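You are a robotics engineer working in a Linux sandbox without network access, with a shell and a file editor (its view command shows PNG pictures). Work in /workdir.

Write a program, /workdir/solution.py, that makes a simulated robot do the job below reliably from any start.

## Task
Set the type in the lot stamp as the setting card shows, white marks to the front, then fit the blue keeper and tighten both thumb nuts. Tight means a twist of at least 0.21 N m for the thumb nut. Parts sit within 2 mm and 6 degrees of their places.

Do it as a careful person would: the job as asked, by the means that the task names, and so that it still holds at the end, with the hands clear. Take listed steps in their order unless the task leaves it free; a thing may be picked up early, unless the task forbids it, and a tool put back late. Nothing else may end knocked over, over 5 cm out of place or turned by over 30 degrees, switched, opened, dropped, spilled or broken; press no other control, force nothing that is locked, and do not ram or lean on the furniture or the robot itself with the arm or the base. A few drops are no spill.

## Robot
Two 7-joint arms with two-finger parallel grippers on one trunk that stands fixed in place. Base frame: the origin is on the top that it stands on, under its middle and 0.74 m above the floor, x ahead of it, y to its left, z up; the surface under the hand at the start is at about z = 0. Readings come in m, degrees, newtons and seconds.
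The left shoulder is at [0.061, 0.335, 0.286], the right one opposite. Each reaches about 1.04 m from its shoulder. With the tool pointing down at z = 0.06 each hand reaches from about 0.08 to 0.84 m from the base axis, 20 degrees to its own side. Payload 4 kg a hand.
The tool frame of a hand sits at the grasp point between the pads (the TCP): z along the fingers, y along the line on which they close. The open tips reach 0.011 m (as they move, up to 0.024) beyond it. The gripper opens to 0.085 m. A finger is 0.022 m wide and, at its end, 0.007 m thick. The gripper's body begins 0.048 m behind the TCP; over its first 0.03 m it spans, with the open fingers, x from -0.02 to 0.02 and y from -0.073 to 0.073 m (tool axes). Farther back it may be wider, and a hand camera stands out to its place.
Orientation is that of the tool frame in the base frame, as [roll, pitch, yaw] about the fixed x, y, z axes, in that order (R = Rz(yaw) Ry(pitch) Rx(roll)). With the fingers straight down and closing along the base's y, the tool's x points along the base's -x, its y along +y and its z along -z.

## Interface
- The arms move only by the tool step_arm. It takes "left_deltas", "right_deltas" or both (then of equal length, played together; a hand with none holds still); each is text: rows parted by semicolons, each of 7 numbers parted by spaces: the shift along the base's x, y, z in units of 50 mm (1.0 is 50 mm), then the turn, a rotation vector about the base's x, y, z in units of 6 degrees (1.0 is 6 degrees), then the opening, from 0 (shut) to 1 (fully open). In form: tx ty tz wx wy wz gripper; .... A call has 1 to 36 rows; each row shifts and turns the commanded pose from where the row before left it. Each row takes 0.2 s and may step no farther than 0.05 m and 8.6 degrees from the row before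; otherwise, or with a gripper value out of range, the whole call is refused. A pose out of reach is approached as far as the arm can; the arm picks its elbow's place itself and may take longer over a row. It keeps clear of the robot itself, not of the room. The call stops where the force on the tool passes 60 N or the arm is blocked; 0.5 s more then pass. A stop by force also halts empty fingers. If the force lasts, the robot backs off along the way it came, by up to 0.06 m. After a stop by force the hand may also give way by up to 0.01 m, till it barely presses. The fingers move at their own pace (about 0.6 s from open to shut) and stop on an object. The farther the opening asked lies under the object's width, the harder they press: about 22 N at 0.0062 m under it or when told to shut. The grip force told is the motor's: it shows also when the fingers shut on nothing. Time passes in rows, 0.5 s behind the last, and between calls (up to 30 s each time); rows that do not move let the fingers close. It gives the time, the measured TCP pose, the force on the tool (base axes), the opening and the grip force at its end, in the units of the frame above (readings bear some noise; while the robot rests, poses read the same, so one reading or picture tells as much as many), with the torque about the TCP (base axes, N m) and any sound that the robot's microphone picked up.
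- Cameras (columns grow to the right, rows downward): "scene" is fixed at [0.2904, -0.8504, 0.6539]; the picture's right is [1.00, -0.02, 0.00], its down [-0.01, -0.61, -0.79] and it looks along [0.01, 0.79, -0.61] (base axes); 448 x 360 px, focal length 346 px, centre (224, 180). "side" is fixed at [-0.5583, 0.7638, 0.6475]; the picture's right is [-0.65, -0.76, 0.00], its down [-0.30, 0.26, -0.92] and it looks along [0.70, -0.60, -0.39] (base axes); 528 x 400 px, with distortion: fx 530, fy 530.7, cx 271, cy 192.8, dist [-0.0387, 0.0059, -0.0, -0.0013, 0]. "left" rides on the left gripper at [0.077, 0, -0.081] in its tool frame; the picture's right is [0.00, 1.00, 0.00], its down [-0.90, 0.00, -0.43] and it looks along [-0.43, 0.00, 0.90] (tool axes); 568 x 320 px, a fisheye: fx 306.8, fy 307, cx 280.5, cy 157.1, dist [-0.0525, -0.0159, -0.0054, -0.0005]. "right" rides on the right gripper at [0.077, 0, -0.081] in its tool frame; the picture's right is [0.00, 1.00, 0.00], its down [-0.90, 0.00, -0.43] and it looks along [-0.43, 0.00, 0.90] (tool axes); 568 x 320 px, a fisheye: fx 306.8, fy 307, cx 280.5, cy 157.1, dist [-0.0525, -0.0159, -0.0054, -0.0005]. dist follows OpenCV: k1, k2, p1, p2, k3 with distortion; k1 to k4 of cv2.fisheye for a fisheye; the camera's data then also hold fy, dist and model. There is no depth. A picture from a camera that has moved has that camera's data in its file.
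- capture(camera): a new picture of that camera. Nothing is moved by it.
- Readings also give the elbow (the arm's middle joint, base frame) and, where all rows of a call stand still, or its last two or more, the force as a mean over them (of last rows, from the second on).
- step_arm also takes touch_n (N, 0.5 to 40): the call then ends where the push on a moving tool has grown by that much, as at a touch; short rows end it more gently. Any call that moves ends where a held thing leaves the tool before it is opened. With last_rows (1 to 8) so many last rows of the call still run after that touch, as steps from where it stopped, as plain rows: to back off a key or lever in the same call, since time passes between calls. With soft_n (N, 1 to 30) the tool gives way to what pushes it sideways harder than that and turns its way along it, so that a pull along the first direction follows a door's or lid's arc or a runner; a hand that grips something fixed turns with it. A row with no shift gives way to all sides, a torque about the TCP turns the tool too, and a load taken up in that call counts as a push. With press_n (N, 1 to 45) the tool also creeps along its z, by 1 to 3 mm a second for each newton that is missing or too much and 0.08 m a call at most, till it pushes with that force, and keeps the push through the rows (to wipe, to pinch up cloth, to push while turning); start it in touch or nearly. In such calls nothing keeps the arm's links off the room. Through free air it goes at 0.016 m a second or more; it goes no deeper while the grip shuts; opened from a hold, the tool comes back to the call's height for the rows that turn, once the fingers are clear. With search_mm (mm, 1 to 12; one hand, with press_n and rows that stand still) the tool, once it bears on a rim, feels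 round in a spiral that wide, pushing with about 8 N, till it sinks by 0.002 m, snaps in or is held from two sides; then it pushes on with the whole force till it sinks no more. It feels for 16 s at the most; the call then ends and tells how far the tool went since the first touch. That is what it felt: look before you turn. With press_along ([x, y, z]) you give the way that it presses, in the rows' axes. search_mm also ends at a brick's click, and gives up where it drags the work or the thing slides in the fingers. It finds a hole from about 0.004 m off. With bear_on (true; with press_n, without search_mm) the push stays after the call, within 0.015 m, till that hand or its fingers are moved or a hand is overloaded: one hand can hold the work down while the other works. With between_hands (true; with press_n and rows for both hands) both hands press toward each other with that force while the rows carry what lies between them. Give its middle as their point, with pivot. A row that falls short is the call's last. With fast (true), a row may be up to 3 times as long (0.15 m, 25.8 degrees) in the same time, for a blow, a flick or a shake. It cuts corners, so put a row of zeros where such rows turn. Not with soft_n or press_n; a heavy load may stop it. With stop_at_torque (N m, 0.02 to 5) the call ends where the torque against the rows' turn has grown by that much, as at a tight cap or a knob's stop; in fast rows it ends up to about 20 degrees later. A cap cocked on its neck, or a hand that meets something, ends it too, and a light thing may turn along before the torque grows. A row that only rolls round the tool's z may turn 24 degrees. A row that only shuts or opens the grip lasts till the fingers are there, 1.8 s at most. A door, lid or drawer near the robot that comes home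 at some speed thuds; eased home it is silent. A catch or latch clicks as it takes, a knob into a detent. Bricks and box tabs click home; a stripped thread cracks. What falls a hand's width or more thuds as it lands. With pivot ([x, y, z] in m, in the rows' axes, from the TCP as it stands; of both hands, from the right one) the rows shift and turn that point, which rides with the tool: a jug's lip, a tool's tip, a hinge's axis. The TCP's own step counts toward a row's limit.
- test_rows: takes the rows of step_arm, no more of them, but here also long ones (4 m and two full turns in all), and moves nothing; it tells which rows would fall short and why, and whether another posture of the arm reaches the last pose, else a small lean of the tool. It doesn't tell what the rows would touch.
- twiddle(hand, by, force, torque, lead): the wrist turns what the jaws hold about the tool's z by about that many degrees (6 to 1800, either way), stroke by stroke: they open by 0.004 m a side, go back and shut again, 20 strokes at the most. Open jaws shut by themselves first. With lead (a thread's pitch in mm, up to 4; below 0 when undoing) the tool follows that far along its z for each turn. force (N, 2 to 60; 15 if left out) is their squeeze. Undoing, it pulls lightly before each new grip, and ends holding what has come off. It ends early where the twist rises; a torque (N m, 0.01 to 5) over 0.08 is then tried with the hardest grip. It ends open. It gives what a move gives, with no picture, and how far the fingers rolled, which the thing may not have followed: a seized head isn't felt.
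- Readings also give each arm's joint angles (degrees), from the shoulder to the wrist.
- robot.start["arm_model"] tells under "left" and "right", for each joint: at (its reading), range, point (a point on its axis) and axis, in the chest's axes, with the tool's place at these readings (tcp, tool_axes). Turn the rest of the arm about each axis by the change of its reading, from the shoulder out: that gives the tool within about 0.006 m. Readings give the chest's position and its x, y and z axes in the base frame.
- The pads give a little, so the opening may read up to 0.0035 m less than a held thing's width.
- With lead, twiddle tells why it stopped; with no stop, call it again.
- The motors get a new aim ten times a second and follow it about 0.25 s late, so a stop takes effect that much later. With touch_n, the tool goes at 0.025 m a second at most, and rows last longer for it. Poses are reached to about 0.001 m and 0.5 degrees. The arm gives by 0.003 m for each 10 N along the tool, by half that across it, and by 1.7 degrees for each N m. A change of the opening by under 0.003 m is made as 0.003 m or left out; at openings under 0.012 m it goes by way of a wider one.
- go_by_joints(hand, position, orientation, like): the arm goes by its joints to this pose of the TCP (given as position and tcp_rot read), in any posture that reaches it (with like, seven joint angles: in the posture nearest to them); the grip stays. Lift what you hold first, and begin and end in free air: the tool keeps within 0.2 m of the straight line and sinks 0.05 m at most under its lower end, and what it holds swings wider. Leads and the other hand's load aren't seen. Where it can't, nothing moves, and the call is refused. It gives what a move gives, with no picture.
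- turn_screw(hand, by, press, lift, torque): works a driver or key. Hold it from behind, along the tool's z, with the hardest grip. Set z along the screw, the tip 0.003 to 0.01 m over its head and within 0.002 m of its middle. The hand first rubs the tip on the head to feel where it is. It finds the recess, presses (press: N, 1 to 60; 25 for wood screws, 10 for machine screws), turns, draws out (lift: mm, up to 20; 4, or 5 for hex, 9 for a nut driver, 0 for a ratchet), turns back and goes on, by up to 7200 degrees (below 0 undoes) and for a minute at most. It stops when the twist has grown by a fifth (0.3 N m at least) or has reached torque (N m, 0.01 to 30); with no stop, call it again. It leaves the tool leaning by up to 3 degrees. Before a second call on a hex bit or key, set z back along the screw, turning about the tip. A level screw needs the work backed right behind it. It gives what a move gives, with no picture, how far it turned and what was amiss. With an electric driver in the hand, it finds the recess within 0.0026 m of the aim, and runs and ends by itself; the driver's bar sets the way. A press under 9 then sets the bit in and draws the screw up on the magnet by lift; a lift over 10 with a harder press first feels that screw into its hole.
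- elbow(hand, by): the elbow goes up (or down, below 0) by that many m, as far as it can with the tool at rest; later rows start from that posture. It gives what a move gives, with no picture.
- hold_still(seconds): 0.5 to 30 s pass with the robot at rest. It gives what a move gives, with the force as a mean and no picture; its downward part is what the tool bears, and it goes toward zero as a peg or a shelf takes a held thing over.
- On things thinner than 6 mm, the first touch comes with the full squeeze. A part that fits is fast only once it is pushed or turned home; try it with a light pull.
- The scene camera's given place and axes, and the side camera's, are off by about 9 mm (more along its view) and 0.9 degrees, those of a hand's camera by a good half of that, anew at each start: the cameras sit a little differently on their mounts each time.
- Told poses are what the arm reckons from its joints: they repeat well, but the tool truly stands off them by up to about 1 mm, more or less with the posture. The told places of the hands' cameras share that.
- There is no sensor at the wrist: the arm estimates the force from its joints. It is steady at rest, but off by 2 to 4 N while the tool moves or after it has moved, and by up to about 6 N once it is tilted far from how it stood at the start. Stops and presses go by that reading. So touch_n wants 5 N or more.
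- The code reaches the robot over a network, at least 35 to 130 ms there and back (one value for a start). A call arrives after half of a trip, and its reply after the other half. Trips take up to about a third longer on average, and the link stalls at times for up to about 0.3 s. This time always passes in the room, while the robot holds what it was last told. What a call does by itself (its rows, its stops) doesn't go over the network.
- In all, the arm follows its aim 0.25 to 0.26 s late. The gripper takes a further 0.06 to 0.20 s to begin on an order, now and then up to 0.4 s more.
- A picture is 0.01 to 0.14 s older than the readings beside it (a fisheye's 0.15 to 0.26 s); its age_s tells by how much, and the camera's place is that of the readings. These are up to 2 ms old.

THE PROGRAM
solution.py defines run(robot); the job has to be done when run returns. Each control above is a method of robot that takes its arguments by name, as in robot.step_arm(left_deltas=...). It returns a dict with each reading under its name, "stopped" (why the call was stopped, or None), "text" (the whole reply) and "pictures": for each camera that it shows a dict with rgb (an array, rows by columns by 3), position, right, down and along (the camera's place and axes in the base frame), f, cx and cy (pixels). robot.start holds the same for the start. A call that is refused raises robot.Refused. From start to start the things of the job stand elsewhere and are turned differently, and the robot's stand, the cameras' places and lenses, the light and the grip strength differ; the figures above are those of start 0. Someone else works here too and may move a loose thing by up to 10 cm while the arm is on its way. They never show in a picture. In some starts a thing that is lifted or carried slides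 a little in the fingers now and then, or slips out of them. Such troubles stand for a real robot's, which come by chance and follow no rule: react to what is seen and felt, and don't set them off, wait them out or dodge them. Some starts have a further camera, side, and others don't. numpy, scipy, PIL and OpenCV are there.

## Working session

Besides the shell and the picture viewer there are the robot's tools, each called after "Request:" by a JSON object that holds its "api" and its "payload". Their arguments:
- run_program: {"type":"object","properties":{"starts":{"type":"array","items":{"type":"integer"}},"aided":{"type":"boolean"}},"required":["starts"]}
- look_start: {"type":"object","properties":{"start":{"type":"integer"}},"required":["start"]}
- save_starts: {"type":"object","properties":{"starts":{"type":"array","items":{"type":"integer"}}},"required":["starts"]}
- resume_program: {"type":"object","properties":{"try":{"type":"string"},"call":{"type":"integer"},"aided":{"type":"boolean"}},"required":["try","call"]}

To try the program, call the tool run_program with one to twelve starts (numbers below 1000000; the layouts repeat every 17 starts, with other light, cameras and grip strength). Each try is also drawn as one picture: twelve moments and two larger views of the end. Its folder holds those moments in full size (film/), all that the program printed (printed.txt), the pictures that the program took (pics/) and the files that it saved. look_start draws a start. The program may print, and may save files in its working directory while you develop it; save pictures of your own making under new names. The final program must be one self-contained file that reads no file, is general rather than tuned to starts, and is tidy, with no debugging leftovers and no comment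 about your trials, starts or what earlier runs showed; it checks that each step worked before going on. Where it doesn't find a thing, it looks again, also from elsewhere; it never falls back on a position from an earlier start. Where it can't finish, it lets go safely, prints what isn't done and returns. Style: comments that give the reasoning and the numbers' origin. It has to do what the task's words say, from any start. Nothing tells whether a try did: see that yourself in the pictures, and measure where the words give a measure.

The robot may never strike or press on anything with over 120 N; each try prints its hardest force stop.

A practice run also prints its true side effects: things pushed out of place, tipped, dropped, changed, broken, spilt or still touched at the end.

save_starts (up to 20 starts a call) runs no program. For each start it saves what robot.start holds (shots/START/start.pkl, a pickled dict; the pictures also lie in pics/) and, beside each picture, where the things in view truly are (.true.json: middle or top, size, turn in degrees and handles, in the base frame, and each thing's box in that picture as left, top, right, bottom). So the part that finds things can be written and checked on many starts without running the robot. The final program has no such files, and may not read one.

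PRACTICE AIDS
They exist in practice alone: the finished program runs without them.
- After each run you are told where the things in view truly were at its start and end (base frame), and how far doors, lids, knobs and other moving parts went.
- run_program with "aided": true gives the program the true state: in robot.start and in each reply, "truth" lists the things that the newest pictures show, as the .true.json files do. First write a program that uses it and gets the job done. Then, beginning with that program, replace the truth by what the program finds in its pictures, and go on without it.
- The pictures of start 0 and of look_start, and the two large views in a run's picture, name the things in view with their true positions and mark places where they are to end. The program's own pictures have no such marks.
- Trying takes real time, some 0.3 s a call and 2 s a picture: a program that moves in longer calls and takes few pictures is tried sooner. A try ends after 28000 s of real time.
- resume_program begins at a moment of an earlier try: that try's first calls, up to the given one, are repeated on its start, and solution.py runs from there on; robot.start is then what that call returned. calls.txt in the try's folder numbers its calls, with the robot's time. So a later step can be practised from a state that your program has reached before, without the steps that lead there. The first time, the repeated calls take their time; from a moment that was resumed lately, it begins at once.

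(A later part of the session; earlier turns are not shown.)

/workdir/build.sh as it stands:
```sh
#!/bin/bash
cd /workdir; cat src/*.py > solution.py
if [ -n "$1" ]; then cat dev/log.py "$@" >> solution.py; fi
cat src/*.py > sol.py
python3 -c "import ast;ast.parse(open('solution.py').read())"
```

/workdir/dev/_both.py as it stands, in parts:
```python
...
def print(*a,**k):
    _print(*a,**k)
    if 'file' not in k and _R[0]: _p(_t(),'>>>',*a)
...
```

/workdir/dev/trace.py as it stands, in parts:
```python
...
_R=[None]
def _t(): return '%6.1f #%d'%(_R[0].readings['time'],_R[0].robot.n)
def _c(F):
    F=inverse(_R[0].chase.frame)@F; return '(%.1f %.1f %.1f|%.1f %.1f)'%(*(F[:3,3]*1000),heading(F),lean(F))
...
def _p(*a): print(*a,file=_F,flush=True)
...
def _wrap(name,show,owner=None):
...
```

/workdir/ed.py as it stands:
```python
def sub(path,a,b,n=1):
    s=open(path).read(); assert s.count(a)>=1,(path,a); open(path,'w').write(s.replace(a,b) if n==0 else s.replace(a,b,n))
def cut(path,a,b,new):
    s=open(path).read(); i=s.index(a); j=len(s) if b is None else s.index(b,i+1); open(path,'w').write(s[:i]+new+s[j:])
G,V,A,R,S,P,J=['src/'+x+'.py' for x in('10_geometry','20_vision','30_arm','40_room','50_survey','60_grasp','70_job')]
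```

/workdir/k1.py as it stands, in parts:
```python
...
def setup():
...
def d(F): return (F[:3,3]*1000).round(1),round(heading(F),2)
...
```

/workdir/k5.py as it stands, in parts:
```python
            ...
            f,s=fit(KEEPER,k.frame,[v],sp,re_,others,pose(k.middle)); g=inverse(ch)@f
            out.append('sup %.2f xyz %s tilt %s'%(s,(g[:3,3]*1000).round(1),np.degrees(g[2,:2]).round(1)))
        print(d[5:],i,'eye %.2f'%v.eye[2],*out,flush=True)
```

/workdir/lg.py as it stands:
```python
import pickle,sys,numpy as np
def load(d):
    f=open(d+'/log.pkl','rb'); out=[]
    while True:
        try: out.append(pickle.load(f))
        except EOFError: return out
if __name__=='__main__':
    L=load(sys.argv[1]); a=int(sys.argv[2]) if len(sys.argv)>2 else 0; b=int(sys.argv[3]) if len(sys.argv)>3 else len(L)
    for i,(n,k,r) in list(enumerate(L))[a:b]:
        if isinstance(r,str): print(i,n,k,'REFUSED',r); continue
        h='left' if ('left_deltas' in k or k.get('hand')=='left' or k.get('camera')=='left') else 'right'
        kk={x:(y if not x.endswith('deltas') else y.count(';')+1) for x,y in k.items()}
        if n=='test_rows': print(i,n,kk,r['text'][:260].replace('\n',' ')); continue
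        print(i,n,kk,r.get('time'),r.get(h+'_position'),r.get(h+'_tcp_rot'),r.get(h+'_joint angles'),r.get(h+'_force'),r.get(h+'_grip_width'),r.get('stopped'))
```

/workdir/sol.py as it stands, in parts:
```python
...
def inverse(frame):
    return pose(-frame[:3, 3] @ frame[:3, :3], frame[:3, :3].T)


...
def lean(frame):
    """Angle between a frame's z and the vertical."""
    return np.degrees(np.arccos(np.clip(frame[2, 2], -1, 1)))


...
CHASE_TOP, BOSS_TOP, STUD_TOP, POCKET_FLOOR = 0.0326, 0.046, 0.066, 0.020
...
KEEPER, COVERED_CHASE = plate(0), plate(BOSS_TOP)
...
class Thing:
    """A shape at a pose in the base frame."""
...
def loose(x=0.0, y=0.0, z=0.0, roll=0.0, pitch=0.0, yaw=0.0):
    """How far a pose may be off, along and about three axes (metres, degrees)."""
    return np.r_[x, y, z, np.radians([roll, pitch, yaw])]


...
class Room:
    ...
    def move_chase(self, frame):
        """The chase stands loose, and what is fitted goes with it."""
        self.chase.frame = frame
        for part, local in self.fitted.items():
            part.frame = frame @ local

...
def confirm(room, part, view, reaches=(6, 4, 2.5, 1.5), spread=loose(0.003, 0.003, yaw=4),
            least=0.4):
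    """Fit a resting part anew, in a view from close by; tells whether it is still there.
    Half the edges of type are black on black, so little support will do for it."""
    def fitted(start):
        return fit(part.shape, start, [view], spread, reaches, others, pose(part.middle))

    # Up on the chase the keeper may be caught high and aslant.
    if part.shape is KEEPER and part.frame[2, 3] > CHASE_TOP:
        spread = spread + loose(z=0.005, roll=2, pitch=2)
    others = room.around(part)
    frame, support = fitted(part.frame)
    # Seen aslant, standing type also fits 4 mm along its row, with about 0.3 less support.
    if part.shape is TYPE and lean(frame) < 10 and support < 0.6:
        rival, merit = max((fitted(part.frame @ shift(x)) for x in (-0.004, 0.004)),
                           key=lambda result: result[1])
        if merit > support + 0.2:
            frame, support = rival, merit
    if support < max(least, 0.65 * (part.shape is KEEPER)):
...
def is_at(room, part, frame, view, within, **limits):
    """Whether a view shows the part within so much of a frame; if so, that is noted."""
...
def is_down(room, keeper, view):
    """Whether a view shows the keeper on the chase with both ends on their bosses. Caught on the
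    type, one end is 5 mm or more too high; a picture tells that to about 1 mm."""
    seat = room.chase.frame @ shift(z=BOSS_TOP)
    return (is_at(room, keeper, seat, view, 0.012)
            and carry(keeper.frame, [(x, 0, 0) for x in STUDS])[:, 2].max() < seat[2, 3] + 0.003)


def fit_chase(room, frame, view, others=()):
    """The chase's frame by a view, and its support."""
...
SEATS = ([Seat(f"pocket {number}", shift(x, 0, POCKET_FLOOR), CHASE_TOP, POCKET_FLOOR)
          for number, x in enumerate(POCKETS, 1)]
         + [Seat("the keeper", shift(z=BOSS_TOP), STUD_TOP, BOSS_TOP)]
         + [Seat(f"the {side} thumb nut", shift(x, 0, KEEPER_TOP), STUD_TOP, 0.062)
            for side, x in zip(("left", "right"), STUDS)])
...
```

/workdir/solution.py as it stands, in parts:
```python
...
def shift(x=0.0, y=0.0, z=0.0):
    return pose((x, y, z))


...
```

```bash
cd /workdir; export OMP_NUM_THREADS=1 OPENBLAS_NUM_THREADS=1
cat > e.py <<'EOF'
from ed import *
sub(S,'''    # Up on the chase the keeper may be caught high and aslant.
    if part.shape is KEEPER and part.frame[2, 3] > CHASE_TOP:
        spread = spread + loose(z=0.005, roll=2, pitch=2)
''','')
sub(J,'''    return (is_at(room, keeper, seat, view, 0.012)
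''','''    return (is_at(room, keeper, seat, view, 0.005, reaches=(10, 6, 4, 2.5, 1.5),
                  spread=loose(0.0015, 0.0015, 0.005, 1.5, 1.5, 1))
''')
EOF
python3 e.py; ./build.sh; python3 lint.py
sed -i 's/for sp,re_ in(.*/for sp,re_ in((loose(.0015,.0015,.005,1.5,1.5,1),(10,6,4,2.5,1.5)),):/; s/np.degrees(g\[2,:2\]).round(1)))/np.degrees(g[2,:2]).round(1))+" top %.1f like %.2f"%(1000*carry(g,[(x,0,0) for x in STUDS])[:,2].max(),likeness(k,f,[v],others)))/' k5.py
cat > k6.py <<'EOF'
from k1 import *
room,view=setup()
v=view('470_right'); f,s=fit_chase(room,room.chase.frame,v); room.move_chase(f)
k=Thing(KEEPER,room.chase.frame@SEATS[12].frame,'keeper'); room.things.append(k)
for n,op in(('499_left',.055),('504_left',.085)):
    print(is_down(room,k,view(n,op)),d(inverse(room.chase.frame)@k.frame),lean(k.frame))
EOF
(timeout 100 python3 k5.py runs/070_start15 $(ls -d runs/067_start* | head -6) > o1.txt 2>&1 &  (python3 k6.py; timeout 100 python3 k5.py $(ls -d runs/067_start* | tail -6)) > o2.txt 2>&1; wait); cut -c1-200 o1.txt o2.txt
```

```text
unused local match cover
2659 lines
070_start15 534 eye 0.19 sup 0.99 xyz [-0.8  0.2 51.4] tilt [-2.4  1.8] top 56.6 like 0.98
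070_start15 539 eye 0.24 sup 0.97 xyz [ 0.4  0.  51.4] tilt [-2.5 -0.2] top 56.8 like 0.99
070_start15 543 eye 0.24 sup 0.98 xyz [ 0.2 -0.1 51.6] tilt [-2.5  0. ] top 57.0 like 0.99
070_start15 547 eye 0.23 sup 0.93 xyz [ 1.   1.1 50.7] tilt [-2.3  0.5] top 55.6 like 0.96
070_start15 551 eye 0.21 sup 0.89 xyz [ 0.5 -0.3 51.4] tilt [-2.  -0.8] top 55.7 like 0.99
070_start15 555 eye 0.15 sup 0.95 xyz [-0.2  0.1 51.8] tilt [-3.   0.8] top 58.1 like 0.99
070_start15 562 eye 0.21 sup 0.49 xyz [ 1.7 -0.2 60.1] tilt [3.5 0.4] top 67.6 like 0.51
070_start15 565 eye 0.18 sup 0.51 xyz [-0.1 -0.  59.3] tilt [-1.9  1.9] top 63.3 like 0.97
070_start15 570 eye 0.18 sup 0.98 xyz [-0.1 -0.1 51.1] tilt [-2.4 -0.8] top 56.2 like 0.97
070_start15 575 eye 0.24 sup 0.98 xyz [ 0.   0.1 51.6] tilt [-2.7 -0.1] top 57.2 like 0.99
067_start1701 493 eye 0.18 sup 0.99 xyz [ 0.   0.  45.6] tilt [0.1 0.4] top 45.7 like 0.98
067_start1716 465 eye 0.16 sup 1.00 xyz [-0.8 -0.5 45.8] tilt [-0.1  0.9] top 46.1 like 0.88
067_start2004 583 eye 0.18 sup 1.00 xyz [-0.  -0.3 45.5] tilt [0.  0.8] top 45.5 like 0.98
067_start2009 460 eye 0.18 sup 0.99 xyz [-0.   0.2 45.3] tilt [-0.5  0.3] top 46.3 like 0.99
067_start2016 771 eye 0.17 sup 1.00 xyz [-0.9  0.2 45.5] tilt [-0.2 -0.8] top 46.0 like 0.85
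067_start220019 474 eye 0.17 sup 1.00 xyz [ 0.  -0.1 45.8] tilt [0.2 0.6] top 46.1 like 0.98
True (array([-0.3, -1.4, 45.7]), np.float64(0.07)) 1.2900207857896784
True (array([ 0.5, -0.9, 45.5]), np.float64(0.1)) 0.2146337693323403
067_start300073 454 eye 0.18 sup 0.98 xyz [ 0.  -0.2 46.1] tilt [0.1 0.9] top 46.4 like 0.99
067_start330097 449 eye 0.19 sup 0.98 xyz [-0.  -0.  44.9] tilt [-0.1  0.3] top 45.0 like 0.99
067_start390131 553 eye 0.19 sup 0.99 xyz [-0.4 -0.2 46. ] tilt [0.3 1. ] top 46.6 like 0.94
067_start519 468 eye 0.18 sup 0.98 xyz [ 0.   0.4 45.6] tilt [ 0.1 -0.8] top 45.8 like 0.94
067_start520 587 eye 0.17 sup 1.00 xyz [-0.5 -0.5 45.1] tilt [-0.4  0.2] top 46.0 like 0.97
067_start900005 455 eye 0.18 sup 0.99 xyz [ 0.   0.2 45.2] tilt [0.2 0.1] top 45.6 like 0.99
```

```bash
cd /workdir; cp solution.py clean_071.py; cat dev/trace.py > dev/_keep.py; cat >> dev/_keep.py <<'EOF'

_insert=insert; _K=[0]
def insert(move,seat):
    if move.part.shape is KEEPER:
        _K[0]+=1
        if _K[0]<=2:
            s=1 if int(abs(_R[0].chase.frame[0,3])*1e5)%2 else -1
            move=move._replace(goal=move.goal@shift(0,s*0.0013)) if hasattr(move,'_replace') else (setattr(move,'goal',move.goal@shift(0,s*0.0013)),move)[1]
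            _p(_t(),'OFFSET',s,_K[0])
            if _K[0]==1: seat=seat._replace(rest=0.0508)
    return _insert(move,seat)
_wrap('is_down',lambda r,room,k,v:'%s %s'%(r,_c(k.frame)))
EOF
grep -n "class Move" -A22 src/60_grasp.py; ./build.sh dev/_keep.py; python3 -c "import ast;ast.parse(open('solution.py').read())"
```

```text
101:class Move:
102-    """One arm takes a part with a grasp and puts it down at goal."""
103-
104-    def __init__(self, arm, part, grasp, goal, cost=0.0):
105-        self.arm, self.part, self.grasp, self.goal = arm, part, grasp, goal
106-        self.pick, self.place = part.frame @ grasp.tool, goal @ grasp.tool
107-        self.cost = (cost + (slant(self.pick) + slant(self.place)) / 20
108-                     + CHANGE_OF_HANDS * (arm is not arm.room.worker))
109-
110-    def way_to(self, tool):
111-        return [drawn_back(tool, height) for height in (0, 0.01, 0.025, 0.045, 0.07)]
112-
113-    def crowding(self, tool):
114-        """The cost of the open hand's way to a pose: the fingers need a millimetre of room and
115-        like five; the rest of the hand, whose size is less sure, likes twenty."""
116-        gap = self.arm.clearance(self.way_to(tool), self.grasp.width + SLACK, [self.part],
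117-                                 loaded=False)
118-        if gap < 0.001:
119-            return np.inf
120-        body = self.arm.room.clearance(carry(tool, HAND_BODY), [self.part])
121-        return 2 * max(0, 1 - gap / 0.005) + 2 * max(0, 1 - body / 0.02)
122-
123-    def strain(self, tool):
```

Request:
{"api": "run_program", "payload": {"starts": [15,1,3,6,8,12]}}

```text
start 15: the program ran to its end; ended at 1656 s after 786 calls; force stops 0; side effects: none; picture: runs/071_start15/film.png
truly, at the start (base frame, m): letter p type middle [0.405, -0.288, 0.027], turned -90.0 degrees; figure seven type middle [0.405, 0.354, 0.027], turned -90.0 degrees; brass spacer middle [0.214, -0.26, 0.017], turned -127.0 degrees; figure two type middle [0.295, 0.312, 0.027], turned -90.0 degrees; figure five type middle [0.295, 0.186, 0.027], turned -90.0 degrees; figure four type middle [0.295, 0.228, 0.027], turned -90.0 degrees; figure three type middle [0.295, 0.27, 0.027], turned -90.0 degrees; brass spacer middle [0.368, -0.533, 0.017], turned 165.0 degrees; letter g type middle [0.405, 0.228, 0.027], turned -90.0 degrees; letter r type middle [0.405, -0.33, 0.027], turned -90.0 degrees; letter k type middle [0.405, -0.246, 0.027], turned -90.0 degrees; figure one type middle [0.295, 0.354, 0.027], turned -90.0 degrees; keeper plate middle [0.209, -0.014, 0.004], turned 97.0 degrees; thumb nut middle [0.309, -0.23, 0.008], turned -116.0 degrees; thumb nut middle [0.318, -0.35, 0.008], turned 173.0 degrees; setting card middle [0.59, 0.033, 0.133], turned -100.0 degrees
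truly, at the end (base frame, m): letter p type middle [0.375, -0.123, 0.039], turned -90.0 degrees; figure seven type middle [0.375, -0.106, 0.039], turned -90.0 degrees; brass spacer middle [0.375, -0.004, 0.037], turned 90.0 degrees; figure two type middle [0.375, -0.073, 0.039], turned -90.0 degrees; figure five type middle [0.375, -0.056, 0.039], turned -90.0 degrees; figure four type middle [0.375, -0.038, 0.039], turned -90.0 degrees; figure three type middle [0.375, -0.021, 0.039], turned -89.0 degrees; brass spacer middle [0.375, -0.089, 0.037], turned 90.0 degrees; letter g type middle [0.375, 0.013, 0.039], turned -90.0 degrees; letter r type middle [0.375, 0.03, 0.039], turned -90.0 degrees; letter k type middle [0.375, 0.046, 0.039], turned -90.0 degrees; figure one type middle [0.375, 0.064, 0.039], turned -90.0 degrees; keeper plate middle [0.375, -0.03, 0.05], turned -90.0 degrees; thumb nut middle [0.375, 0.092, 0.062], turned 134.0 degrees; thumb nut middle [0.375, -0.152, 0.062], turned 49.0 degrees; type chase middle [0.375, -0.03, 0.033], turned -90.0 degrees
Trying again for pocket 3: the piece of type has slipped out of the fingers.
Trying again for pocket 6: the fingers met something at the piece of type.
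Trying again for pocket 8: the piece of type has slipped out of the fingers.
Trying again for the keeper: the keeper has slipped out of the fingers.
The stamp is set, the keeper is on and both nuts are tight.

start 1: the program ran to its end; ended at 1571 s after 687 calls; force stops 0; side effects: none; picture: runs/071_start1/film.png
truly, at the start (base frame, m): letter p type middle [0.355, -0.238, 0.027], turned -90.0 degrees; figure seven type middle [0.355, 0.404, 0.027], turned -90.0 degrees; brass spacer middle [0.273, -0.47, 0.017], turned 72.0 degrees; figure two type middle [0.245, 0.362, 0.027], turned -90.0 degrees; figure five type middle [0.245, 0.236, 0.027], turned -90.0 degrees; figure four type middle [0.245, 0.278, 0.027], turned -90.0 degrees; figure three type middle [0.245, 0.32, 0.027], turned -90.0 degrees; brass spacer middle [0.163, -0.267, 0.017], turned -56.0 degrees; letter g type middle [0.355, 0.278, 0.027], turned -90.0 degrees; letter r type middle [0.355, -0.28, 0.027], turned -90.0 degrees; letter k type middle [0.355, -0.196, 0.027], turned -90.0 degrees; figure one type middle [0.245, 0.404, 0.027], turned -90.0 degrees; keeper plate middle [0.142, 0.067, 0.004], turned 72.0 degrees; thumb nut middle [0.183, -0.113, 0.008], turned -79.0 degrees; thumb nut middle [0.231, -0.308, 0.008], turned 155.0 degrees; setting card middle [0.555, -0.096, 0.133], turned -91.0 degrees
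truly, at the end (base frame, m): letter p type middle [0.325, -0.073, 0.039], turned -90.0 degrees; figure seven type middle [0.325, -0.056, 0.039], turned -90.0 degrees; brass spacer middle [0.325, -0.039, 0.037], turned -90.0 degrees; figure two type middle [0.325, -0.022, 0.039], turned -90.0 degrees; figure five type middle [0.325, -0.005, 0.039], turned -90.0 degrees; figure four type middle [0.325, 0.012, 0.039], turned -90.0 degrees; figure three type middle [0.325, 0.029, 0.039], turned -90.0 degrees; brass spacer middle [0.325, 0.046, 0.037], turned -90.0 degrees; letter g type middle [0.325, 0.063, 0.039], turned -90.0 degrees; letter r type middle [0.325, 0.08, 0.039], turned -90.0 degrees; letter k type middle [0.325, 0.097, 0.039], turned -90.0 degrees; figure one type middle [0.325, 0.114, 0.039], turned -90.0 degrees; keeper plate middle [0.324, 0.021, 0.05], turned -90.0 degrees; thumb nut middle [0.325, 0.142, 0.062], turned 169.0 degrees; thumb nut middle [0.325, -0.102, 0.062], turned 45.0 degrees; type chase middle [0.325, 0.02, 0.033], turned -90.0 degrees
Trying again for pocket 10: the spacer has slipped out of the fingers.
The stamp is set, the keeper is on and both nuts are tight.

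start 3: the program ran to its end; ended at 1251 s after 581 calls; force stops 0; side effects: none; picture: runs/071_start3/film.png
truly, at the start (base frame, m): letter p type middle [0.405, -0.288, 0.027], turned -90.0 degrees; figure seven type middle [0.405, 0.354, 0.027], turned -90.0 degrees; brass spacer middle [0.286, -0.148, 0.017], turned -107.0 degrees; figure two type middle [0.295, 0.312, 0.027], turned -90.0 degrees; figure five type middle [0.295, 0.186, 0.027], turned -90.0 degrees; figure four type middle [0.295, 0.228, 0.027], turned -90.0 degrees; figure three type middle [0.295, 0.27, 0.027], turned -90.0 degrees; brass spacer middle [0.226, -0.161, 0.017], turned 90.0 degrees; letter g type middle [0.405, 0.228, 0.027], turned -90.0 degrees; letter r type middle [0.405, -0.33, 0.027], turned -90.0 degrees; letter k type middle [0.405, -0.246, 0.027], turned -90.0 degrees; figure one type middle [0.295, 0.354, 0.027], turned -90.0 degrees; keeper plate middle [0.184, 0.002, 0.004], turned -67.0 degrees; thumb nut middle [0.351, -0.272, 0.008], turned -85.0 degrees; thumb nut middle [0.337, -0.379, 0.008], turned -39.0 degrees; setting card middle [0.556, -0.028, 0.133], turned -91.0 degrees
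truly, at the end (base frame, m): letter p type middle [0.375, -0.123, 0.039], turned -90.0 degrees; figure seven type middle [0.375, -0.106, 0.039], turned -90.0 degrees; brass spacer middle [0.375, -0.09, 0.037], turned 90.0 degrees; figure two type middle [0.375, -0.072, 0.039], turned -90.0 degrees; figure five type middle [0.375, -0.056, 0.039], turned -90.0 degrees; figure four type middle [0.375, -0.039, 0.039], turned -90.0 degrees; figure three type middle [0.375, -0.021, 0.039], turned -91.0 degrees; brass spacer middle [0.375, -0.004, 0.037], turned -90.0 degrees; letter g type middle [0.375, 0.013, 0.039], turned -91.0 degrees; letter r type middle [0.375, 0.029, 0.039], turned -91.0 degrees; letter k type middle [0.375, 0.046, 0.039], turned -90.0 degrees; figure one type middle [0.375, 0.064, 0.039], turned -90.0 degrees; keeper plate middle [0.374, -0.03, 0.05], turned 90.0 degrees; thumb nut middle [0.375, 0.092, 0.062], turned 154.0 degrees; thumb nut middle [0.375, -0.152, 0.062], turned -160.0 degrees; type chase middle [0.375, -0.03, 0.033], turned -90.0 degrees
Trying again for pocket 10: the spacer has slipped out of the fingers.
The stamp is set, the keeper is on and both nuts are tight.

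start 6: the program ran to its end; ended at 1415 s after 629 calls; force stops 0; side effects: none; picture: runs/071_start6/film.png
truly, at the start (base frame, m): letter p type middle [0.405, -0.338, 0.027], turned -90.0 degrees; figure seven type middle [0.405, 0.304, 0.027], turned -90.0 degrees; brass spacer middle [0.482, -0.084, 0.017], turned -50.0 degrees; figure two type middle [0.295, 0.262, 0.027], turned -90.0 degrees; figure five type middle [0.295, 0.136, 0.027], turned -90.0 degrees; figure four type middle [0.295, 0.178, 0.027], turned -90.0 degrees; figure three type middle [0.295, 0.22, 0.027], turned -90.0 degrees; brass spacer middle [0.354, -0.323, 0.017], turned 102.0 degrees; letter g type middle [0.405, 0.178, 0.027], turned -90.0 degrees; letter r type middle [0.405, -0.38, 0.027], turned -90.0 degrees; letter k type middle [0.405, -0.296, 0.027], turned -90.0 degrees; figure one type middle [0.295, 0.304, 0.027], turned -90.0 degrees; keeper plate middle [0.246, -0.075, 0.004], turned -67.0 degrees; thumb nut middle [0.227, -0.249, 0.008], turned -115.0 degrees; thumb nut middle [0.215, -0.355, 0.008], turned -67.0 degrees; letter j type middle [0.405, 0.136, 0.027], turned -90.0 degrees
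truly, at the end (base frame, m): letter p type middle [0.375, -0.174, 0.039], turned -90.0 degrees; figure seven type middle [0.375, -0.156, 0.039], turned -90.0 degrees; brass spacer middle [0.375, -0.139, 0.037], turned 90.0 degrees; figure two type middle [0.375, -0.122, 0.039], turned -90.0 degrees; figure five type middle [0.375, -0.105, 0.039], turned -90.0 degrees; figure four type middle [0.375, -0.088, 0.039], turned -90.0 degrees; figure three type middle [0.375, -0.071, 0.039], turned -90.0 degrees; brass spacer middle [0.375, -0.054, 0.037], turned -90.0 degrees; letter g type middle [0.375, -0.037, 0.039], turned -90.0 degrees; letter r type middle [0.375, -0.02, 0.039], turned -90.0 degrees; letter k type middle [0.375, -0.003, 0.039], turned -90.0 degrees; figure one type middle [0.375, 0.014, 0.039], turned -90.0 degrees; keeper plate middle [0.375, -0.079, 0.05], turned 90.0 degrees; thumb nut middle [0.375, 0.042, 0.062], turned 39.0 degrees; thumb nut middle [0.375, -0.202, 0.062], turned 171.0 degrees; type chase middle [0.375, -0.08, 0.033], turned -90.0 degrees
Trying again for the left thumb nut: the fingers did not close on the thumb nut.
The stamp is set, the keeper is on and both nuts are tight.

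start 8: the program ran to its end; ended at 1235 s after 533 calls; force stops 0; side effects: none; picture: runs/071_start8/film.png
truly, at the start (base frame, m): letter p type middle [0.405, -0.288, 0.027], turned -90.0 degrees; figure seven type middle [0.405, 0.354, 0.027], turned -90.0 degrees; brass spacer middle [0.534, -0.437, 0.017], turned -90.0 degrees; figure two type middle [0.295, 0.312, 0.027], turned -90.0 degrees; figure five type middle [0.295, 0.186, 0.027], turned -90.0 degrees; figure four type middle [0.295, 0.228, 0.027], turned -90.0 degrees; figure three type middle [0.295, 0.27, 0.027], turned -90.0 degrees; brass spacer middle [0.368, -0.213, 0.017], turned 92.0 degrees; letter g type middle [0.405, 0.228, 0.027], turned -90.0 degrees; letter r type middle [0.405, -0.33, 0.027], turned -90.0 degrees; letter k type middle [0.405, -0.246, 0.027], turned -90.0 degrees; figure one type middle [0.295, 0.354, 0.027], turned -90.0 degrees; keeper plate middle [0.24, -0.065, 0.004], turned -98.0 degrees; thumb nut middle [0.311, -0.262, 0.008], turned -87.0 degrees; thumb nut middle [0.242, -0.276, 0.008], turned -39.0 degrees; letter j type middle [0.405, 0.186, 0.027], turned -90.0 degrees
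truly, at the end (base frame, m): letter p type middle [0.375, -0.123, 0.039], turned -91.0 degrees; figure seven type middle [0.375, -0.107, 0.039], turned -90.0 degrees; brass spacer middle [0.375, -0.09, 0.037], turned -90.0 degrees; figure two type middle [0.375, -0.073, 0.039], turned -90.0 degrees; figure five type middle [0.375, -0.056, 0.039], turned -90.0 degrees; figure four type middle [0.375, -0.039, 0.039], turned -90.0 degrees; figure three type middle [0.375, -0.022, 0.039], turned -90.0 degrees; brass spacer middle [0.375, -0.004, 0.037], turned -90.0 degrees; letter g type middle [0.375, 0.012, 0.039], turned -90.0 degrees; letter r type middle [0.375, 0.029, 0.039], turned -90.0 degrees; letter k type middle [0.375, 0.047, 0.039], turned -90.0 degrees; figure one type middle [0.375, 0.063, 0.039], turned -90.0 degrees; keeper plate middle [0.376, -0.03, 0.05], turned 90.0 degrees; thumb nut middle [0.375, -0.152, 0.062], turned 158.0 degrees; thumb nut middle [0.375, 0.092, 0.062], turned -160.0 degrees; type chase middle [0.375, -0.03, 0.033], turned -90.0 degrees
The stamp is set, the keeper is on and both nuts are tight.

start 12: the program ran to its end; ended at 1932 s after 950 calls; force stops 0; side effects: none; picture: runs/071_start12/film.png
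truly, at the start (base frame, m): letter p type middle [0.355, -0.388, 0.027], turned -90.0 degrees; figure seven type middle [0.355, 0.254, 0.027], turned -90.0 degrees; brass spacer middle [0.448, -0.362, 0.017], turned -30.0 degrees; figure two type middle [0.245, 0.212, 0.027], turned -90.0 degrees; figure five type middle [0.245, 0.086, 0.027], turned -90.0 degrees; figure four type middle [0.245, 0.128, 0.027], turned -90.0 degrees; figure three type middle [0.245, 0.17, 0.027], turned -90.0 degrees; brass spacer middle [0.289, -0.546, 0.017], turned 105.0 degrees; letter g type middle [0.355, 0.128, 0.027], turned -90.0 degrees; letter r type middle [0.355, -0.43, 0.027], turned -90.0 degrees; letter k type middle [0.355, -0.346, 0.027], turned -90.0 degrees; figure one type middle [0.245, 0.254, 0.027], turned -90.0 degrees; keeper plate middle [0.165, -0.11, 0.004], turned -71.0 degrees; thumb nut middle [0.141, -0.287, 0.008], turned -118.0 degrees; thumb nut middle [0.217, -0.463, 0.008], turned -82.0 degrees; setting card middle [0.569, -0.12, 0.133], turned -93.0 degrees
truly, at the end (base frame, m): letter p type middle [0.325, -0.223, 0.039], turned -89.0 degrees; figure seven type middle [0.325, -0.206, 0.039], turned -90.0 degrees; brass spacer middle [0.325, -0.104, 0.037], turned 90.0 degrees; figure two type middle [0.325, -0.172, 0.039], turned -90.0 degrees; figure five type middle [0.325, -0.155, 0.039], turned -90.0 degrees; figure four type middle [0.325, -0.138, 0.039], turned -90.0 degrees; figure three type middle [0.325, -0.121, 0.039], turned -90.0 degrees; brass spacer middle [0.325, -0.189, 0.037], turned 90.0 degrees; letter g type middle [0.325, -0.088, 0.039], turned -90.0 degrees; letter r type middle [0.325, -0.07, 0.039], turned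 -90.0 degrees; letter k type middle [0.325, -0.053, 0.039], turned -90.0 degrees; figure one type middle [0.325, -0.036, 0.039], turned -90.0 degrees; keeper plate middle [0.325, -0.129, 0.05], turned 90.0 degrees; thumb nut middle [0.325, -0.008, 0.062], turned -17.0 degrees; letter c type middle [0.355, 0.212, 0.027], turned -90.0 degrees; letter f type middle [0.355, 0.17, 0.027], turned -90.0 degrees
Trying again for pocket 2: the piece of type is not in its seat.
Trying again for the keeper: the keeper has slipped out of the fingers.
Trying again for the left thumb nut: the thumb nut has slipped out of the fingers.
Trying again for the left thumb nut: the thumb nut is not in its place.
Trying again for the right thumb nut: the thumb nut has slipped out of the fingers.
Stopped, because cannot find the thumb nut again. Not done: the right thumb nut.
```

```bash
cd /workdir; for s in 15 1 3 6 8 12; do echo "--- $s"; grep -n "OFFSET\|is_down\|>>> .*keeper\|wiggle" runs/071_start$s/trace.txt | awk -F: '{print $2}' | tail -8 | cut -c1-120;  awk '/== the keeper/{f=1} /== the left thumb/{f=0} f&&/ insert /' runs/071_start$s/trace.txt; done; echo; awk '/== the right thumb/{f=1} f' runs/071_start12/trace.txt | cut -c1-220; ls runs/071_start12; ls runs/071_start12/film
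```

```text
--- 15
 510.9 #289 wiggle 0.0014 (-59.2 0.5 20.2|-0.3 0.1)
1041.2 #637 OFFSET -1 1
1044.6 #639 >>> Trying again for the keeper
1125.1 #684 OFFSET -1 2
1143.9 #696 is_down True (-0.0 -0.4 45.8|-0.1 0.8)
1652.8 #782 >>> The stamp is set, the keeper is on and both nuts are tight.
1044.6 #639 insert TROUBLE the keeper has slipped out of the fingers
1139.2 #692 insert (-1.4 -0.4 46.4|-0.1 0.4) F [2.5, 2.1, 0.0]
--- 1
 482.1 #251 wiggle 0.0014 (-42.4 -0.4 20.1|-0.2 0.1)
 582.2 #317 wiggle 0.0014 (-8.4 -0.1 19.8|0.1 0.0)
 647.8 #365 wiggle 0.0014 (25.4 -0.2 20.0|0.2 0.1)
 859.0 #492 wiggle 0.0014 (59.4 -0.3 19.9|0.2 0.2)
 925.5 #540 wiggle 0.0014 (94.0 -0.1 20.1|-0.2 0.1)
 963.1 #565 OFFSET -1 1
 981.8 #577 is_down True (-0.0 -0.4 45.5|-0.1 0.2)
1567.8 #683 >>> The stamp is set, the keeper is on and both nuts are tight.
 977.8 #573 insert (0.3 -0.9 46.7|-0.0 0.1) F [4.1, -1.9, -2.7]
--- 3
 673.1 #436 wiggle 0.0014 (77.1 0.5 19.7|0.1 0.3)
 736.4 #484 OFFSET -1 1
 753.7 #496 is_down True (-0.3 -0.5 45.4|-0.1 1.0)
1247.7 #577 >>> The stamp is set, the keeper is on and both nuts are tight.
 749.8 #492 insert (-0.1 -0.6 47.6|-0.1 0.2) F [3.8, 1.0, -5.6]
--- 6
 293.4 #156 wiggle 0.0014 (-93.6 0.0 20.0|-0.5 0.0)
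 360.1 #204 wiggle 0.0014 (-59.3 -0.4 19.9|0.0 0.2)
 460.9 #275 wiggle 0.0014 (-8.5 0.1 19.9|0.0 0.1)
 525.5 #323 wiggle 0.0014 (25.5 -0.2 20.0|0.0 0.1)
 645.2 #397 wiggle 0.0014 (76.3 -0.3 19.6|-0.1 0.2)
 708.3 #445 OFFSET -1 1
 726.8 #458 is_down True (-0.0 -0.0 45.5|0.1 0.2)
1411.8 #625 >>> The stamp is set, the keeper is on and both nuts are tight.
 722.5 #454 insert (1.3 -0.7 46.1|0.1 0.2) F [1.3, -3.3, -5.1]
--- 8
 707.0 #434 OFFSET 1 1
 725.4 #446 is_down True (0.0 0.8 45.2|-0.1 0.3)
1230.9 #529 >>> The stamp is set, the keeper is on and both nuts are tight.
 721.3 #442 insert (-0.1 0.7 46.4|-0.1 0.3) F [1.0, 0.1, -3.2]
--- 12
 324.7 #164 wiggle 0.0014 (-93.4 -0.0 20.0|-0.2 0.1)
 360.9 #189 wiggle 0.0014 (-75.6 0.4 20.1|-0.4 0.2)
 588.8 #342 wiggle 0.0014 (25.5 0.4 20.1|0.1 0.1)
 744.3 #459 OFFSET -1 1
 748.8 #461 >>> Trying again for the keeper
 884.1 #532 OFFSET -1 2
 902.4 #544 is_down True (-0.1 -0.5 45.1|0.0 0.8)
 748.8 #461 insert TROUBLE the keeper has slipped out of the fingers
 898.6 #540 insert (0.1 -0.8 46.1|0.0 0.2) F [-0.7, -0.6, -4.6]

1387.8 #714 next_move == the right thumb nut thumb nut left 30/30 DETOUR
1400.6 #717 call right elbow  
1403.2 #718 call left elbow  
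1405.8 #719 call right elbow  
1421.3 #722 call left go_by_joints  
1426.3 #726 confirm True (332.8 -108.8 0.0|89.6 0.0) sup 0.95 0.52 like 1.00
1430.9 #730 confirm True (331.5 -108.1 0.0|89.6 0.0) sup 0.90 0.27 like 1.00
1435.5 #733 lift hold (11.8 0.0 -24.5|15.5 -26.9 -58.6) w 27.5
1437.4 #735 call right elbow  
1438.8 #736 call right elbow  
1454.8 #739 call left go_by_joints  
1467.0 #745 put_down 
1467.0 #745 next_move == the right thumb nut thumb nut left 0/0 
1471.7 #749 confirm True (-42.1 -99.6 0.0|-89.2 0.0) sup 1.00 0.52 like 0.99
1475.8 #753 confirm True (-42.1 -99.7 0.0|-89.2 0.0) sup 0.89 0.27 like 0.98
1480.3 #756 lift hold (0.5 -0.0 -31.3|-0.0 -0.3 0.0) w 27.2
1482.8 #758 insert TROUBLE the thumb nut has slipped out of the fingers
1482.8 #758 >>> Trying again for the right thumb nut: the thumb nut has slipped out of the fingers.
1486.1 #761 free_hand 
1490.4 #765 locate_chase sup 0.97 0.97 0.97 0.97 (325.4, -128.9, -89.84)
1498.3 #769 confirm True (-341.1 30.5 8.0|-0.2 0.0) sup 0.73 like 0.81
1498.3 #769 confirm True (-296.7 30.4 8.0|0.1 0.0) sup 0.56 0.47 0.55 like 0.95
1498.3 #769 confirm False (-215.4 30.0 8.0|0.2 0.0) sup 0.00 0.00 0.00 like 
1501.8 #773 confirm True (-215.4 30.4 8.0|-0.0 0.0) sup 0.72 like 0.75
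1501.8 #773 roll_call missing []
1507.6 #777 look_down [-0.01 -0.08  0.  ]
1510.9 #781 look_down [ 0.09 -0.02  0.  ]
1510.9 #781 sightings n=2 0.27(600 -40 35) 0.26(630 -35 12) 0.25(565 -45 60)
1522.4 #789 recognise SPACER n=2 cov 0.00 sup 0.11 (57.5 -80.2 34.0|41.2 180.0)
1543.1 #799 recognise NUT n=2 cov 0.79 sup 0.51 (634.3 -39.6 0.0|89.1 0.0)
1552.6 #803 recognise NUT n=3 cov 0.78 sup 0.50 (634.3 -39.5 0.0|89.0 0.0)
1571.7 #809 recognise NUT n=4 cov 0.75 sup 0.50 (634.2 -39.5 0.0|89.6 0.0)
1590.0 #813 look_down [ 0.  -0.2  0. ]
1590.0 #813 sightings n=3 0.27(630 -35 12) 0.26(600 -40 35) 0.22(565 -45 60)
1606.1 #822 recognise NUT n=2 cov 0.81 sup 0.44 (633.9 -37.9 16.0|88.1 180.0)
1622.7 #828 recognise NUT n=3 cov 0.78 sup 0.45 (633.9 -39.4 0.0|90.1 0.0)
1636.4 #832 recognise NUT n=4 cov 0.75 sup 0.49 (634.1 -39.3 0.0|89.8 0.0)
1657.2 #840 recognise SPACER n=2 cov 0.00 sup 0.00 (542.6 -95.7 7.0|-165.2 90.0)
1663.9 #841 call right elbow  
1686.1 #846 call right go_by_joints  
1689.7 #850 look_down [0.   0.12 0.  ]
1689.7 #850 sightings n=4 0.27(630 -35 12) 0.26(600 -40 35) 0.22(565 -45 60) 0.15(655 325 60) 0.12(-500 325 60)
1702.1 #858 recognise None
1729.8 #867 call right go_by_joints  
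1736.9 #871 recognise None
1744.8 #875 look_down [ 0.3  -0.08  0.  ]
1744.8 #875 sightings n=5 0.27(630 -35 12) 0.26(600 -40 35) 0.22(565 -45 60) 0.15(655 325 60) 0.12(-500 325 60)
1764.0 #883 call left elbow  
1786.2 #888 call left go_by_joints  
1792.0 #892 recognise None
1800.9 #896 look_down [-0.25 -0.08  0.  ]
1800.9 #896 sightings n=6 0.27(630 -35 12) 0.26(600 -40 35) 0.22(565 -45 60) 0.19(-340 325 60) 0.15(655 325 60)
1812.1 #899 call left go_by_joints  
1833.7 #906 call left go_by_joints  
1838.7 #910 recognise None
1857.1 #913 call left go_by_joints  
1879.0 #920 call left go_by_joints  
1884.5 #924 recognise None
1891.2 #928 look_down [0.35 0.12 0.  ]
1891.2 #928 sightings n=7 0.27(630 -35 12) 0.26(600 -40 35) 0.22(565 -45 60) 0.19(-340 325 60) 0.15(655 325 60)
1897.4 #932 look_down [ 0.4  -0.25  0.  ]
1897.4 #932 sightings n=8 0.27(630 -35 12) 0.26(600 -40 35) 0.19(-340 325 60) 0.15(655 325 60) 0.14(565 -45 60)
1912.4 #939 look_down [-0.35  0.12  0.  ]
1912.4 #939 sightings n=9 0.27(630 -35 12) 0.26(600 -40 35) 0.15(655 325 60) 0.14(565 -45 60) 0.11(-65 180 60)
1927.3 #946 look_down [-0.4  -0.25  0.  ]
1927.3 #946 sightings n=10 0.27(630 -35 12) 0.26(600 -40 35) 0.15(655 325 60) 0.14(565 -45 60) 0.11(-65 180 60)
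1927.3 #946 seek TROUBLE cannot find the thumb nut again
1927.3 #946 relocate TROUBLE cannot find the thumb nut again
1927.3 #946 recover TROUBLE cannot find the thumb nut again
1927.3 #946 install TROUBLE cannot find the thumb nut again
1927.3 #946 >>> Stopped, because cannot find the thumb nut again. Not done: the right thumb nut.
1929.4 #947 free_hand 
1930.9 #949 free_hand 
calls.txt
film
film.png
log.pkl
pics
printed.txt
solution.py
trace.txt
00_0s.png
01_60s.png
02_106s.png
03_186s.png
04_294s.png
05_464s.png
06_636s.png
07_921s.png
08_1080s.png
09_1384s.png
10_1618s.png
11_1932s.png
```

View /workdir/runs/071_start12/film.png

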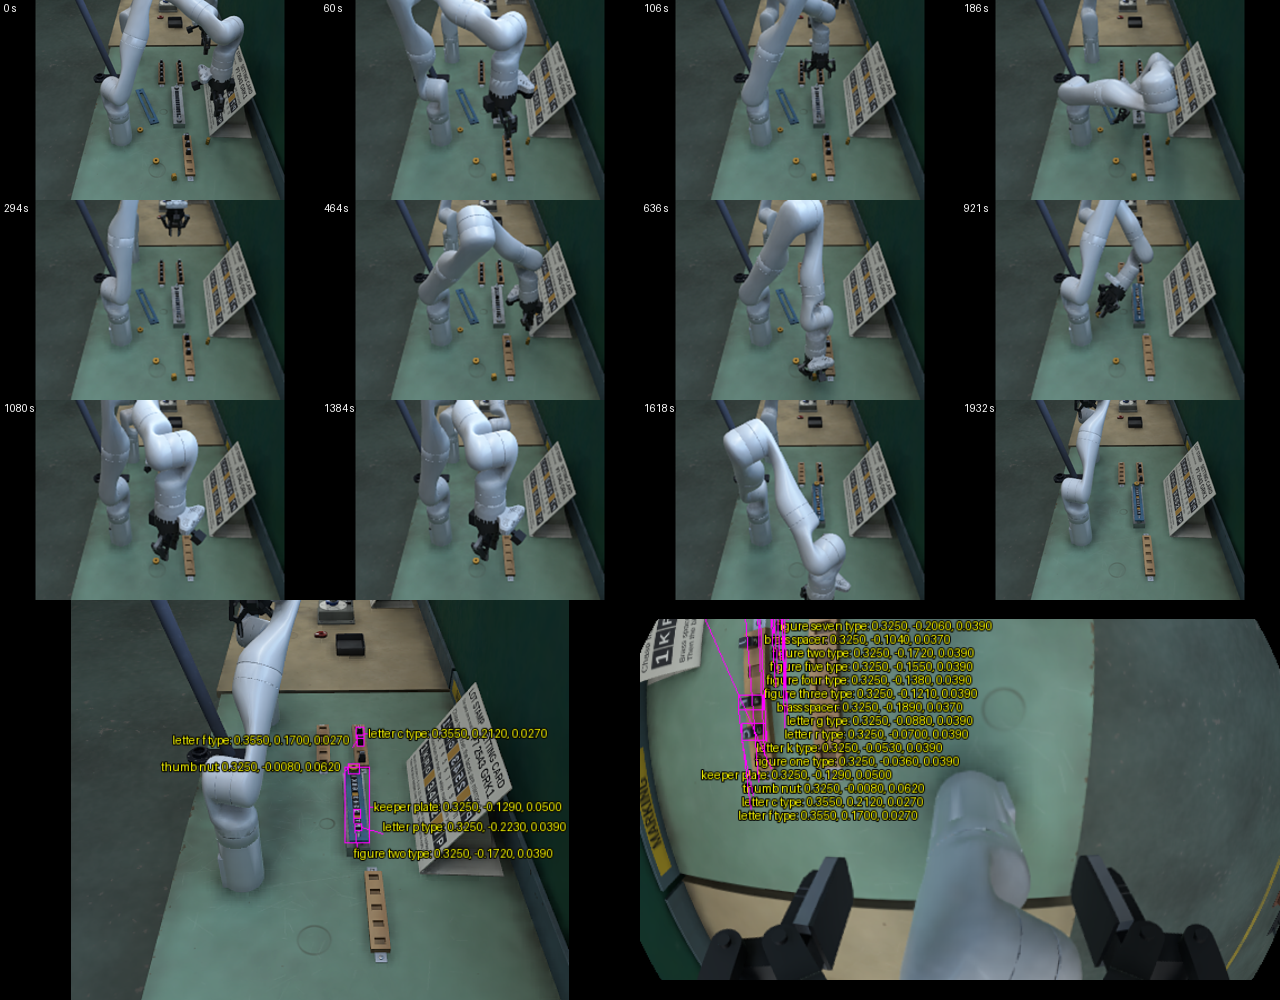

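```bash
cd /workdir; export OMP_NUM_THREADS=1 OPENBLAS_NUM_THREADS=1; cat replay.py | head -50; grep -n "def recognise" -B2 -A75 src/20_vision.py; grep -n "capture" runs/071_start12/calls.txt | awk -F'[: ]+' '$1>785 && $1<840' | head -20
```

```text
import lg
class Replay:
    class Refused(Exception): pass
    def __init__(s,run): s.L=lg.load('runs/'+run); s.start=s.L[0][2]; s.i=0
    def __getattr__(s,name):
        def f(**k):
            s.i+=1; n,_,r=s.L[s.i]; assert n==name,(s.i,n,name)
            if isinstance(r,str): raise s.Refused(r)
            return r
        return f
404-
405-
406:def recognise(shapes, place, views, known):
407-    """The part near a place (a pose) that best explains the views; how clearly it stands out
408-    in them (0 to 1); and the support of its outline."""
409-    images = [appearance(view, shapes[0], known) for view in views]
410-    if KEEPER not in shapes:
411-        points = lattice(place[:2, 3], 0.024, 0.003, np.arange(0.006, 0.085, 0.003))
412-        patches = blobs(views, [np.maximum(image, 0) for image in images], points, ())
413-        place = pose(points[patches.argmax()])
414-    results = []
415-    for shape in shapes:
416-        for part, propped in candidates(shape, place, views, images, known):
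417-            spread = loose(0.004, 0.004, 0.003 * propped, 10 * propped, 10 * propped, 10)
418-            part.frame, joint = fit(shape, part.frame, views, spread, others=known,
419-                                    pivot=pose(part.middle))
420-            # Heights seem off by up to 3 mm. What is that near to flat on the bench is flat,
421-            # and what would reach much deeper into it is something else.
422-            tilt = shape.radius * norm(np.sort(np.abs(part.frame[2, :3]))[:2])
423-            bottom = shape.span(part.frame)[0]
424-            lying = tilt < 0.0025 and bottom < 0.002
425-            if propped and lying or bottom < -0.006:
426-                continue
427-            # Views disagree by up to 2 px, which a false tilt can make up for. So half the
428-            # support is for the outline alone, shifted to suit each view.
429-            single = np.mean([fit(shape, part.frame, [view], loose(0.001, 0.001), (2, 1.5), known,
430-                                  pose(part.middle))[1] for view in views])
431-            # The small parts show about as much as a square of 25 mm.
432-            cover = match(shape, [part.frame], np.zeros((1, 3)), views, images)[0, 0] / 0.05
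433-            # A propped pose has more freedom to fit by chance, so it must do clearly better,
434-            # and all the more one that has nothing to rest on.
435-            outline = carry(part.frame, shape.points)
436-            borne = lying or any(thing.distance(outline).min() < 0.008 for thing in known)
437-            results.append((part, cover, (joint + single) / 2, 0.12 * propped + 0.3 * (not borne)))
438-    most = max([0.1] + [result[1] for result in results])
439-    return max(results, key=lambda r: 2 * r[1] / most + r[2] - r[3], default=(None, 0, 0))[:3]
440-
441-
442-PRINT_STEP = 0.00025    # what a pixel measures in a straightened picture of a face
443-LEGIBLE = 4.5           # pixels over a sign's height; with fewer its strokes run together
444-# Where a piece of type bears its white mark and its mirrored face; z points out of each.
445-MARK, FACE = shift(0, -SHANK[1] / 2, 0.019) @ turn(X, 90), shift(z=TYPE_HEIGHT + 0.001)
446-
447-
448-def straighten(view, face, width, height, step=PRINT_STEP, image=None):
449-    """A flat face (a frame, z out of it) as seen from straight in front."""
450-    across, up = (step * (np.arange(n) - (n - 1) / 2) for n in (round(width / step),
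451-                                                                round(height / step)))
452-    grid = np.stack(np.meshgrid(across, -up, [0]), -1)[:, :, 0]
453-    return view.paint(carry(face, grid), image)
454-
455-
456-def card_glyph(view, cell):
457-    """The white sign in one of the card's cells, cut to its bounds; None for a spacer's cell."""
458-    size = (CELL_SIZE[0] - 0.004, CELL_SIZE[1] - 0.008, 0.0004)
459-    if straighten(view, cell, *size, view.shows(BRASS)).mean() > 0:
460-        return None
461-    grey = straighten(view, cell, *size).mean(2)
462-    dark, bright = np.percentile(grey, (20, 98))
463-    grey = np.clip((grey - dark) / (bright - dark + 1e-6), 0, 1).astype(np.float32)
464-    count, _, stats, _ = cv2.connectedComponentsWithStats((grey > 0.5).astype(np.uint8))
465-    if count < 2:
466-        raise Trouble("a cell of the card is blank")
467-    x, y, width, height, _ = stats[1 + stats[1:, 4].argmax()]
468-    return grey[y:y + height, x:x + width]
469-
470-
471-def own_glyph(frame, views):
472-    """The sign of a piece of type that the card may not show, taken from its mirrored face."""
473-    view = max(views, key=lambda view: resolution(view, frame @ FACE))
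474-    grey = straighten(view, frame @ FACE, 0.0095, 0.0117).mean(2)[:, ::-1]
475-    return np.maximum(grey - np.percentile(grey, 20), 0).astype(np.float32)
476-
477-
478-def faces(view, face, others=()):
479-    """How squarely a view shows a face of 10 mm; 0 if that is edge on, turned away or hidden."""
480-    ray = view.eye - face[:3, 3]
481-    square = ray @ face[:3, 2] / norm(ray)
789:789 1522.5 s capture
795:795 1537.5 s capture
799:799 1543.1 s capture
803:803 1552.6 s capture
809:809 1571.8 s capture
813:813 1590.1 s capture
818:818 1600.5 s capture
822:822 1606.1 s capture
828:828 1622.7 s capture
832:832 1636.5 s capture
836:836 1651.6 s capture
```

```bash
cd /workdir; cat > m3.py <<'EOF'
import lg,cv2,numpy as np
L=lg.load('runs/071_start12')
ims=[]
for i in range(790,834):
    if L[i][0]=='capture':
        h=L[i][1]['camera']; p=L[i][2]['pictures'][h]; im=np.ascontiguousarray(p['rgb'][...,::-1]).copy(); cv2.putText(im,'%d %s'%(i,h),(5,15),0,.5,(0,255,255)); ims.append(im); print(i,h,np.round(p['position'],3))
ims=ims[:6]
cv2.imwrite('m.png',np.vstack([np.hstack(ims[k:k+2]) for k in (0,2,4)]))
EOF
python3 m3.py
```

```text
795 right [ 0.287 -0.803  0.244]
799 right [ 0.213 -0.729  0.242]
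803 right [ 0.287 -0.655  0.243]
809 right [ 0.36  -0.728  0.244]
813 right [ 0.129 -0.13   0.441]
818 right [ 0.293 -0.833  0.22 ]
822 right [ 0.217 -0.759  0.22 ]
828 right [ 0.292 -0.685  0.22 ]
832 right [ 0.365 -0.76   0.22 ]
```

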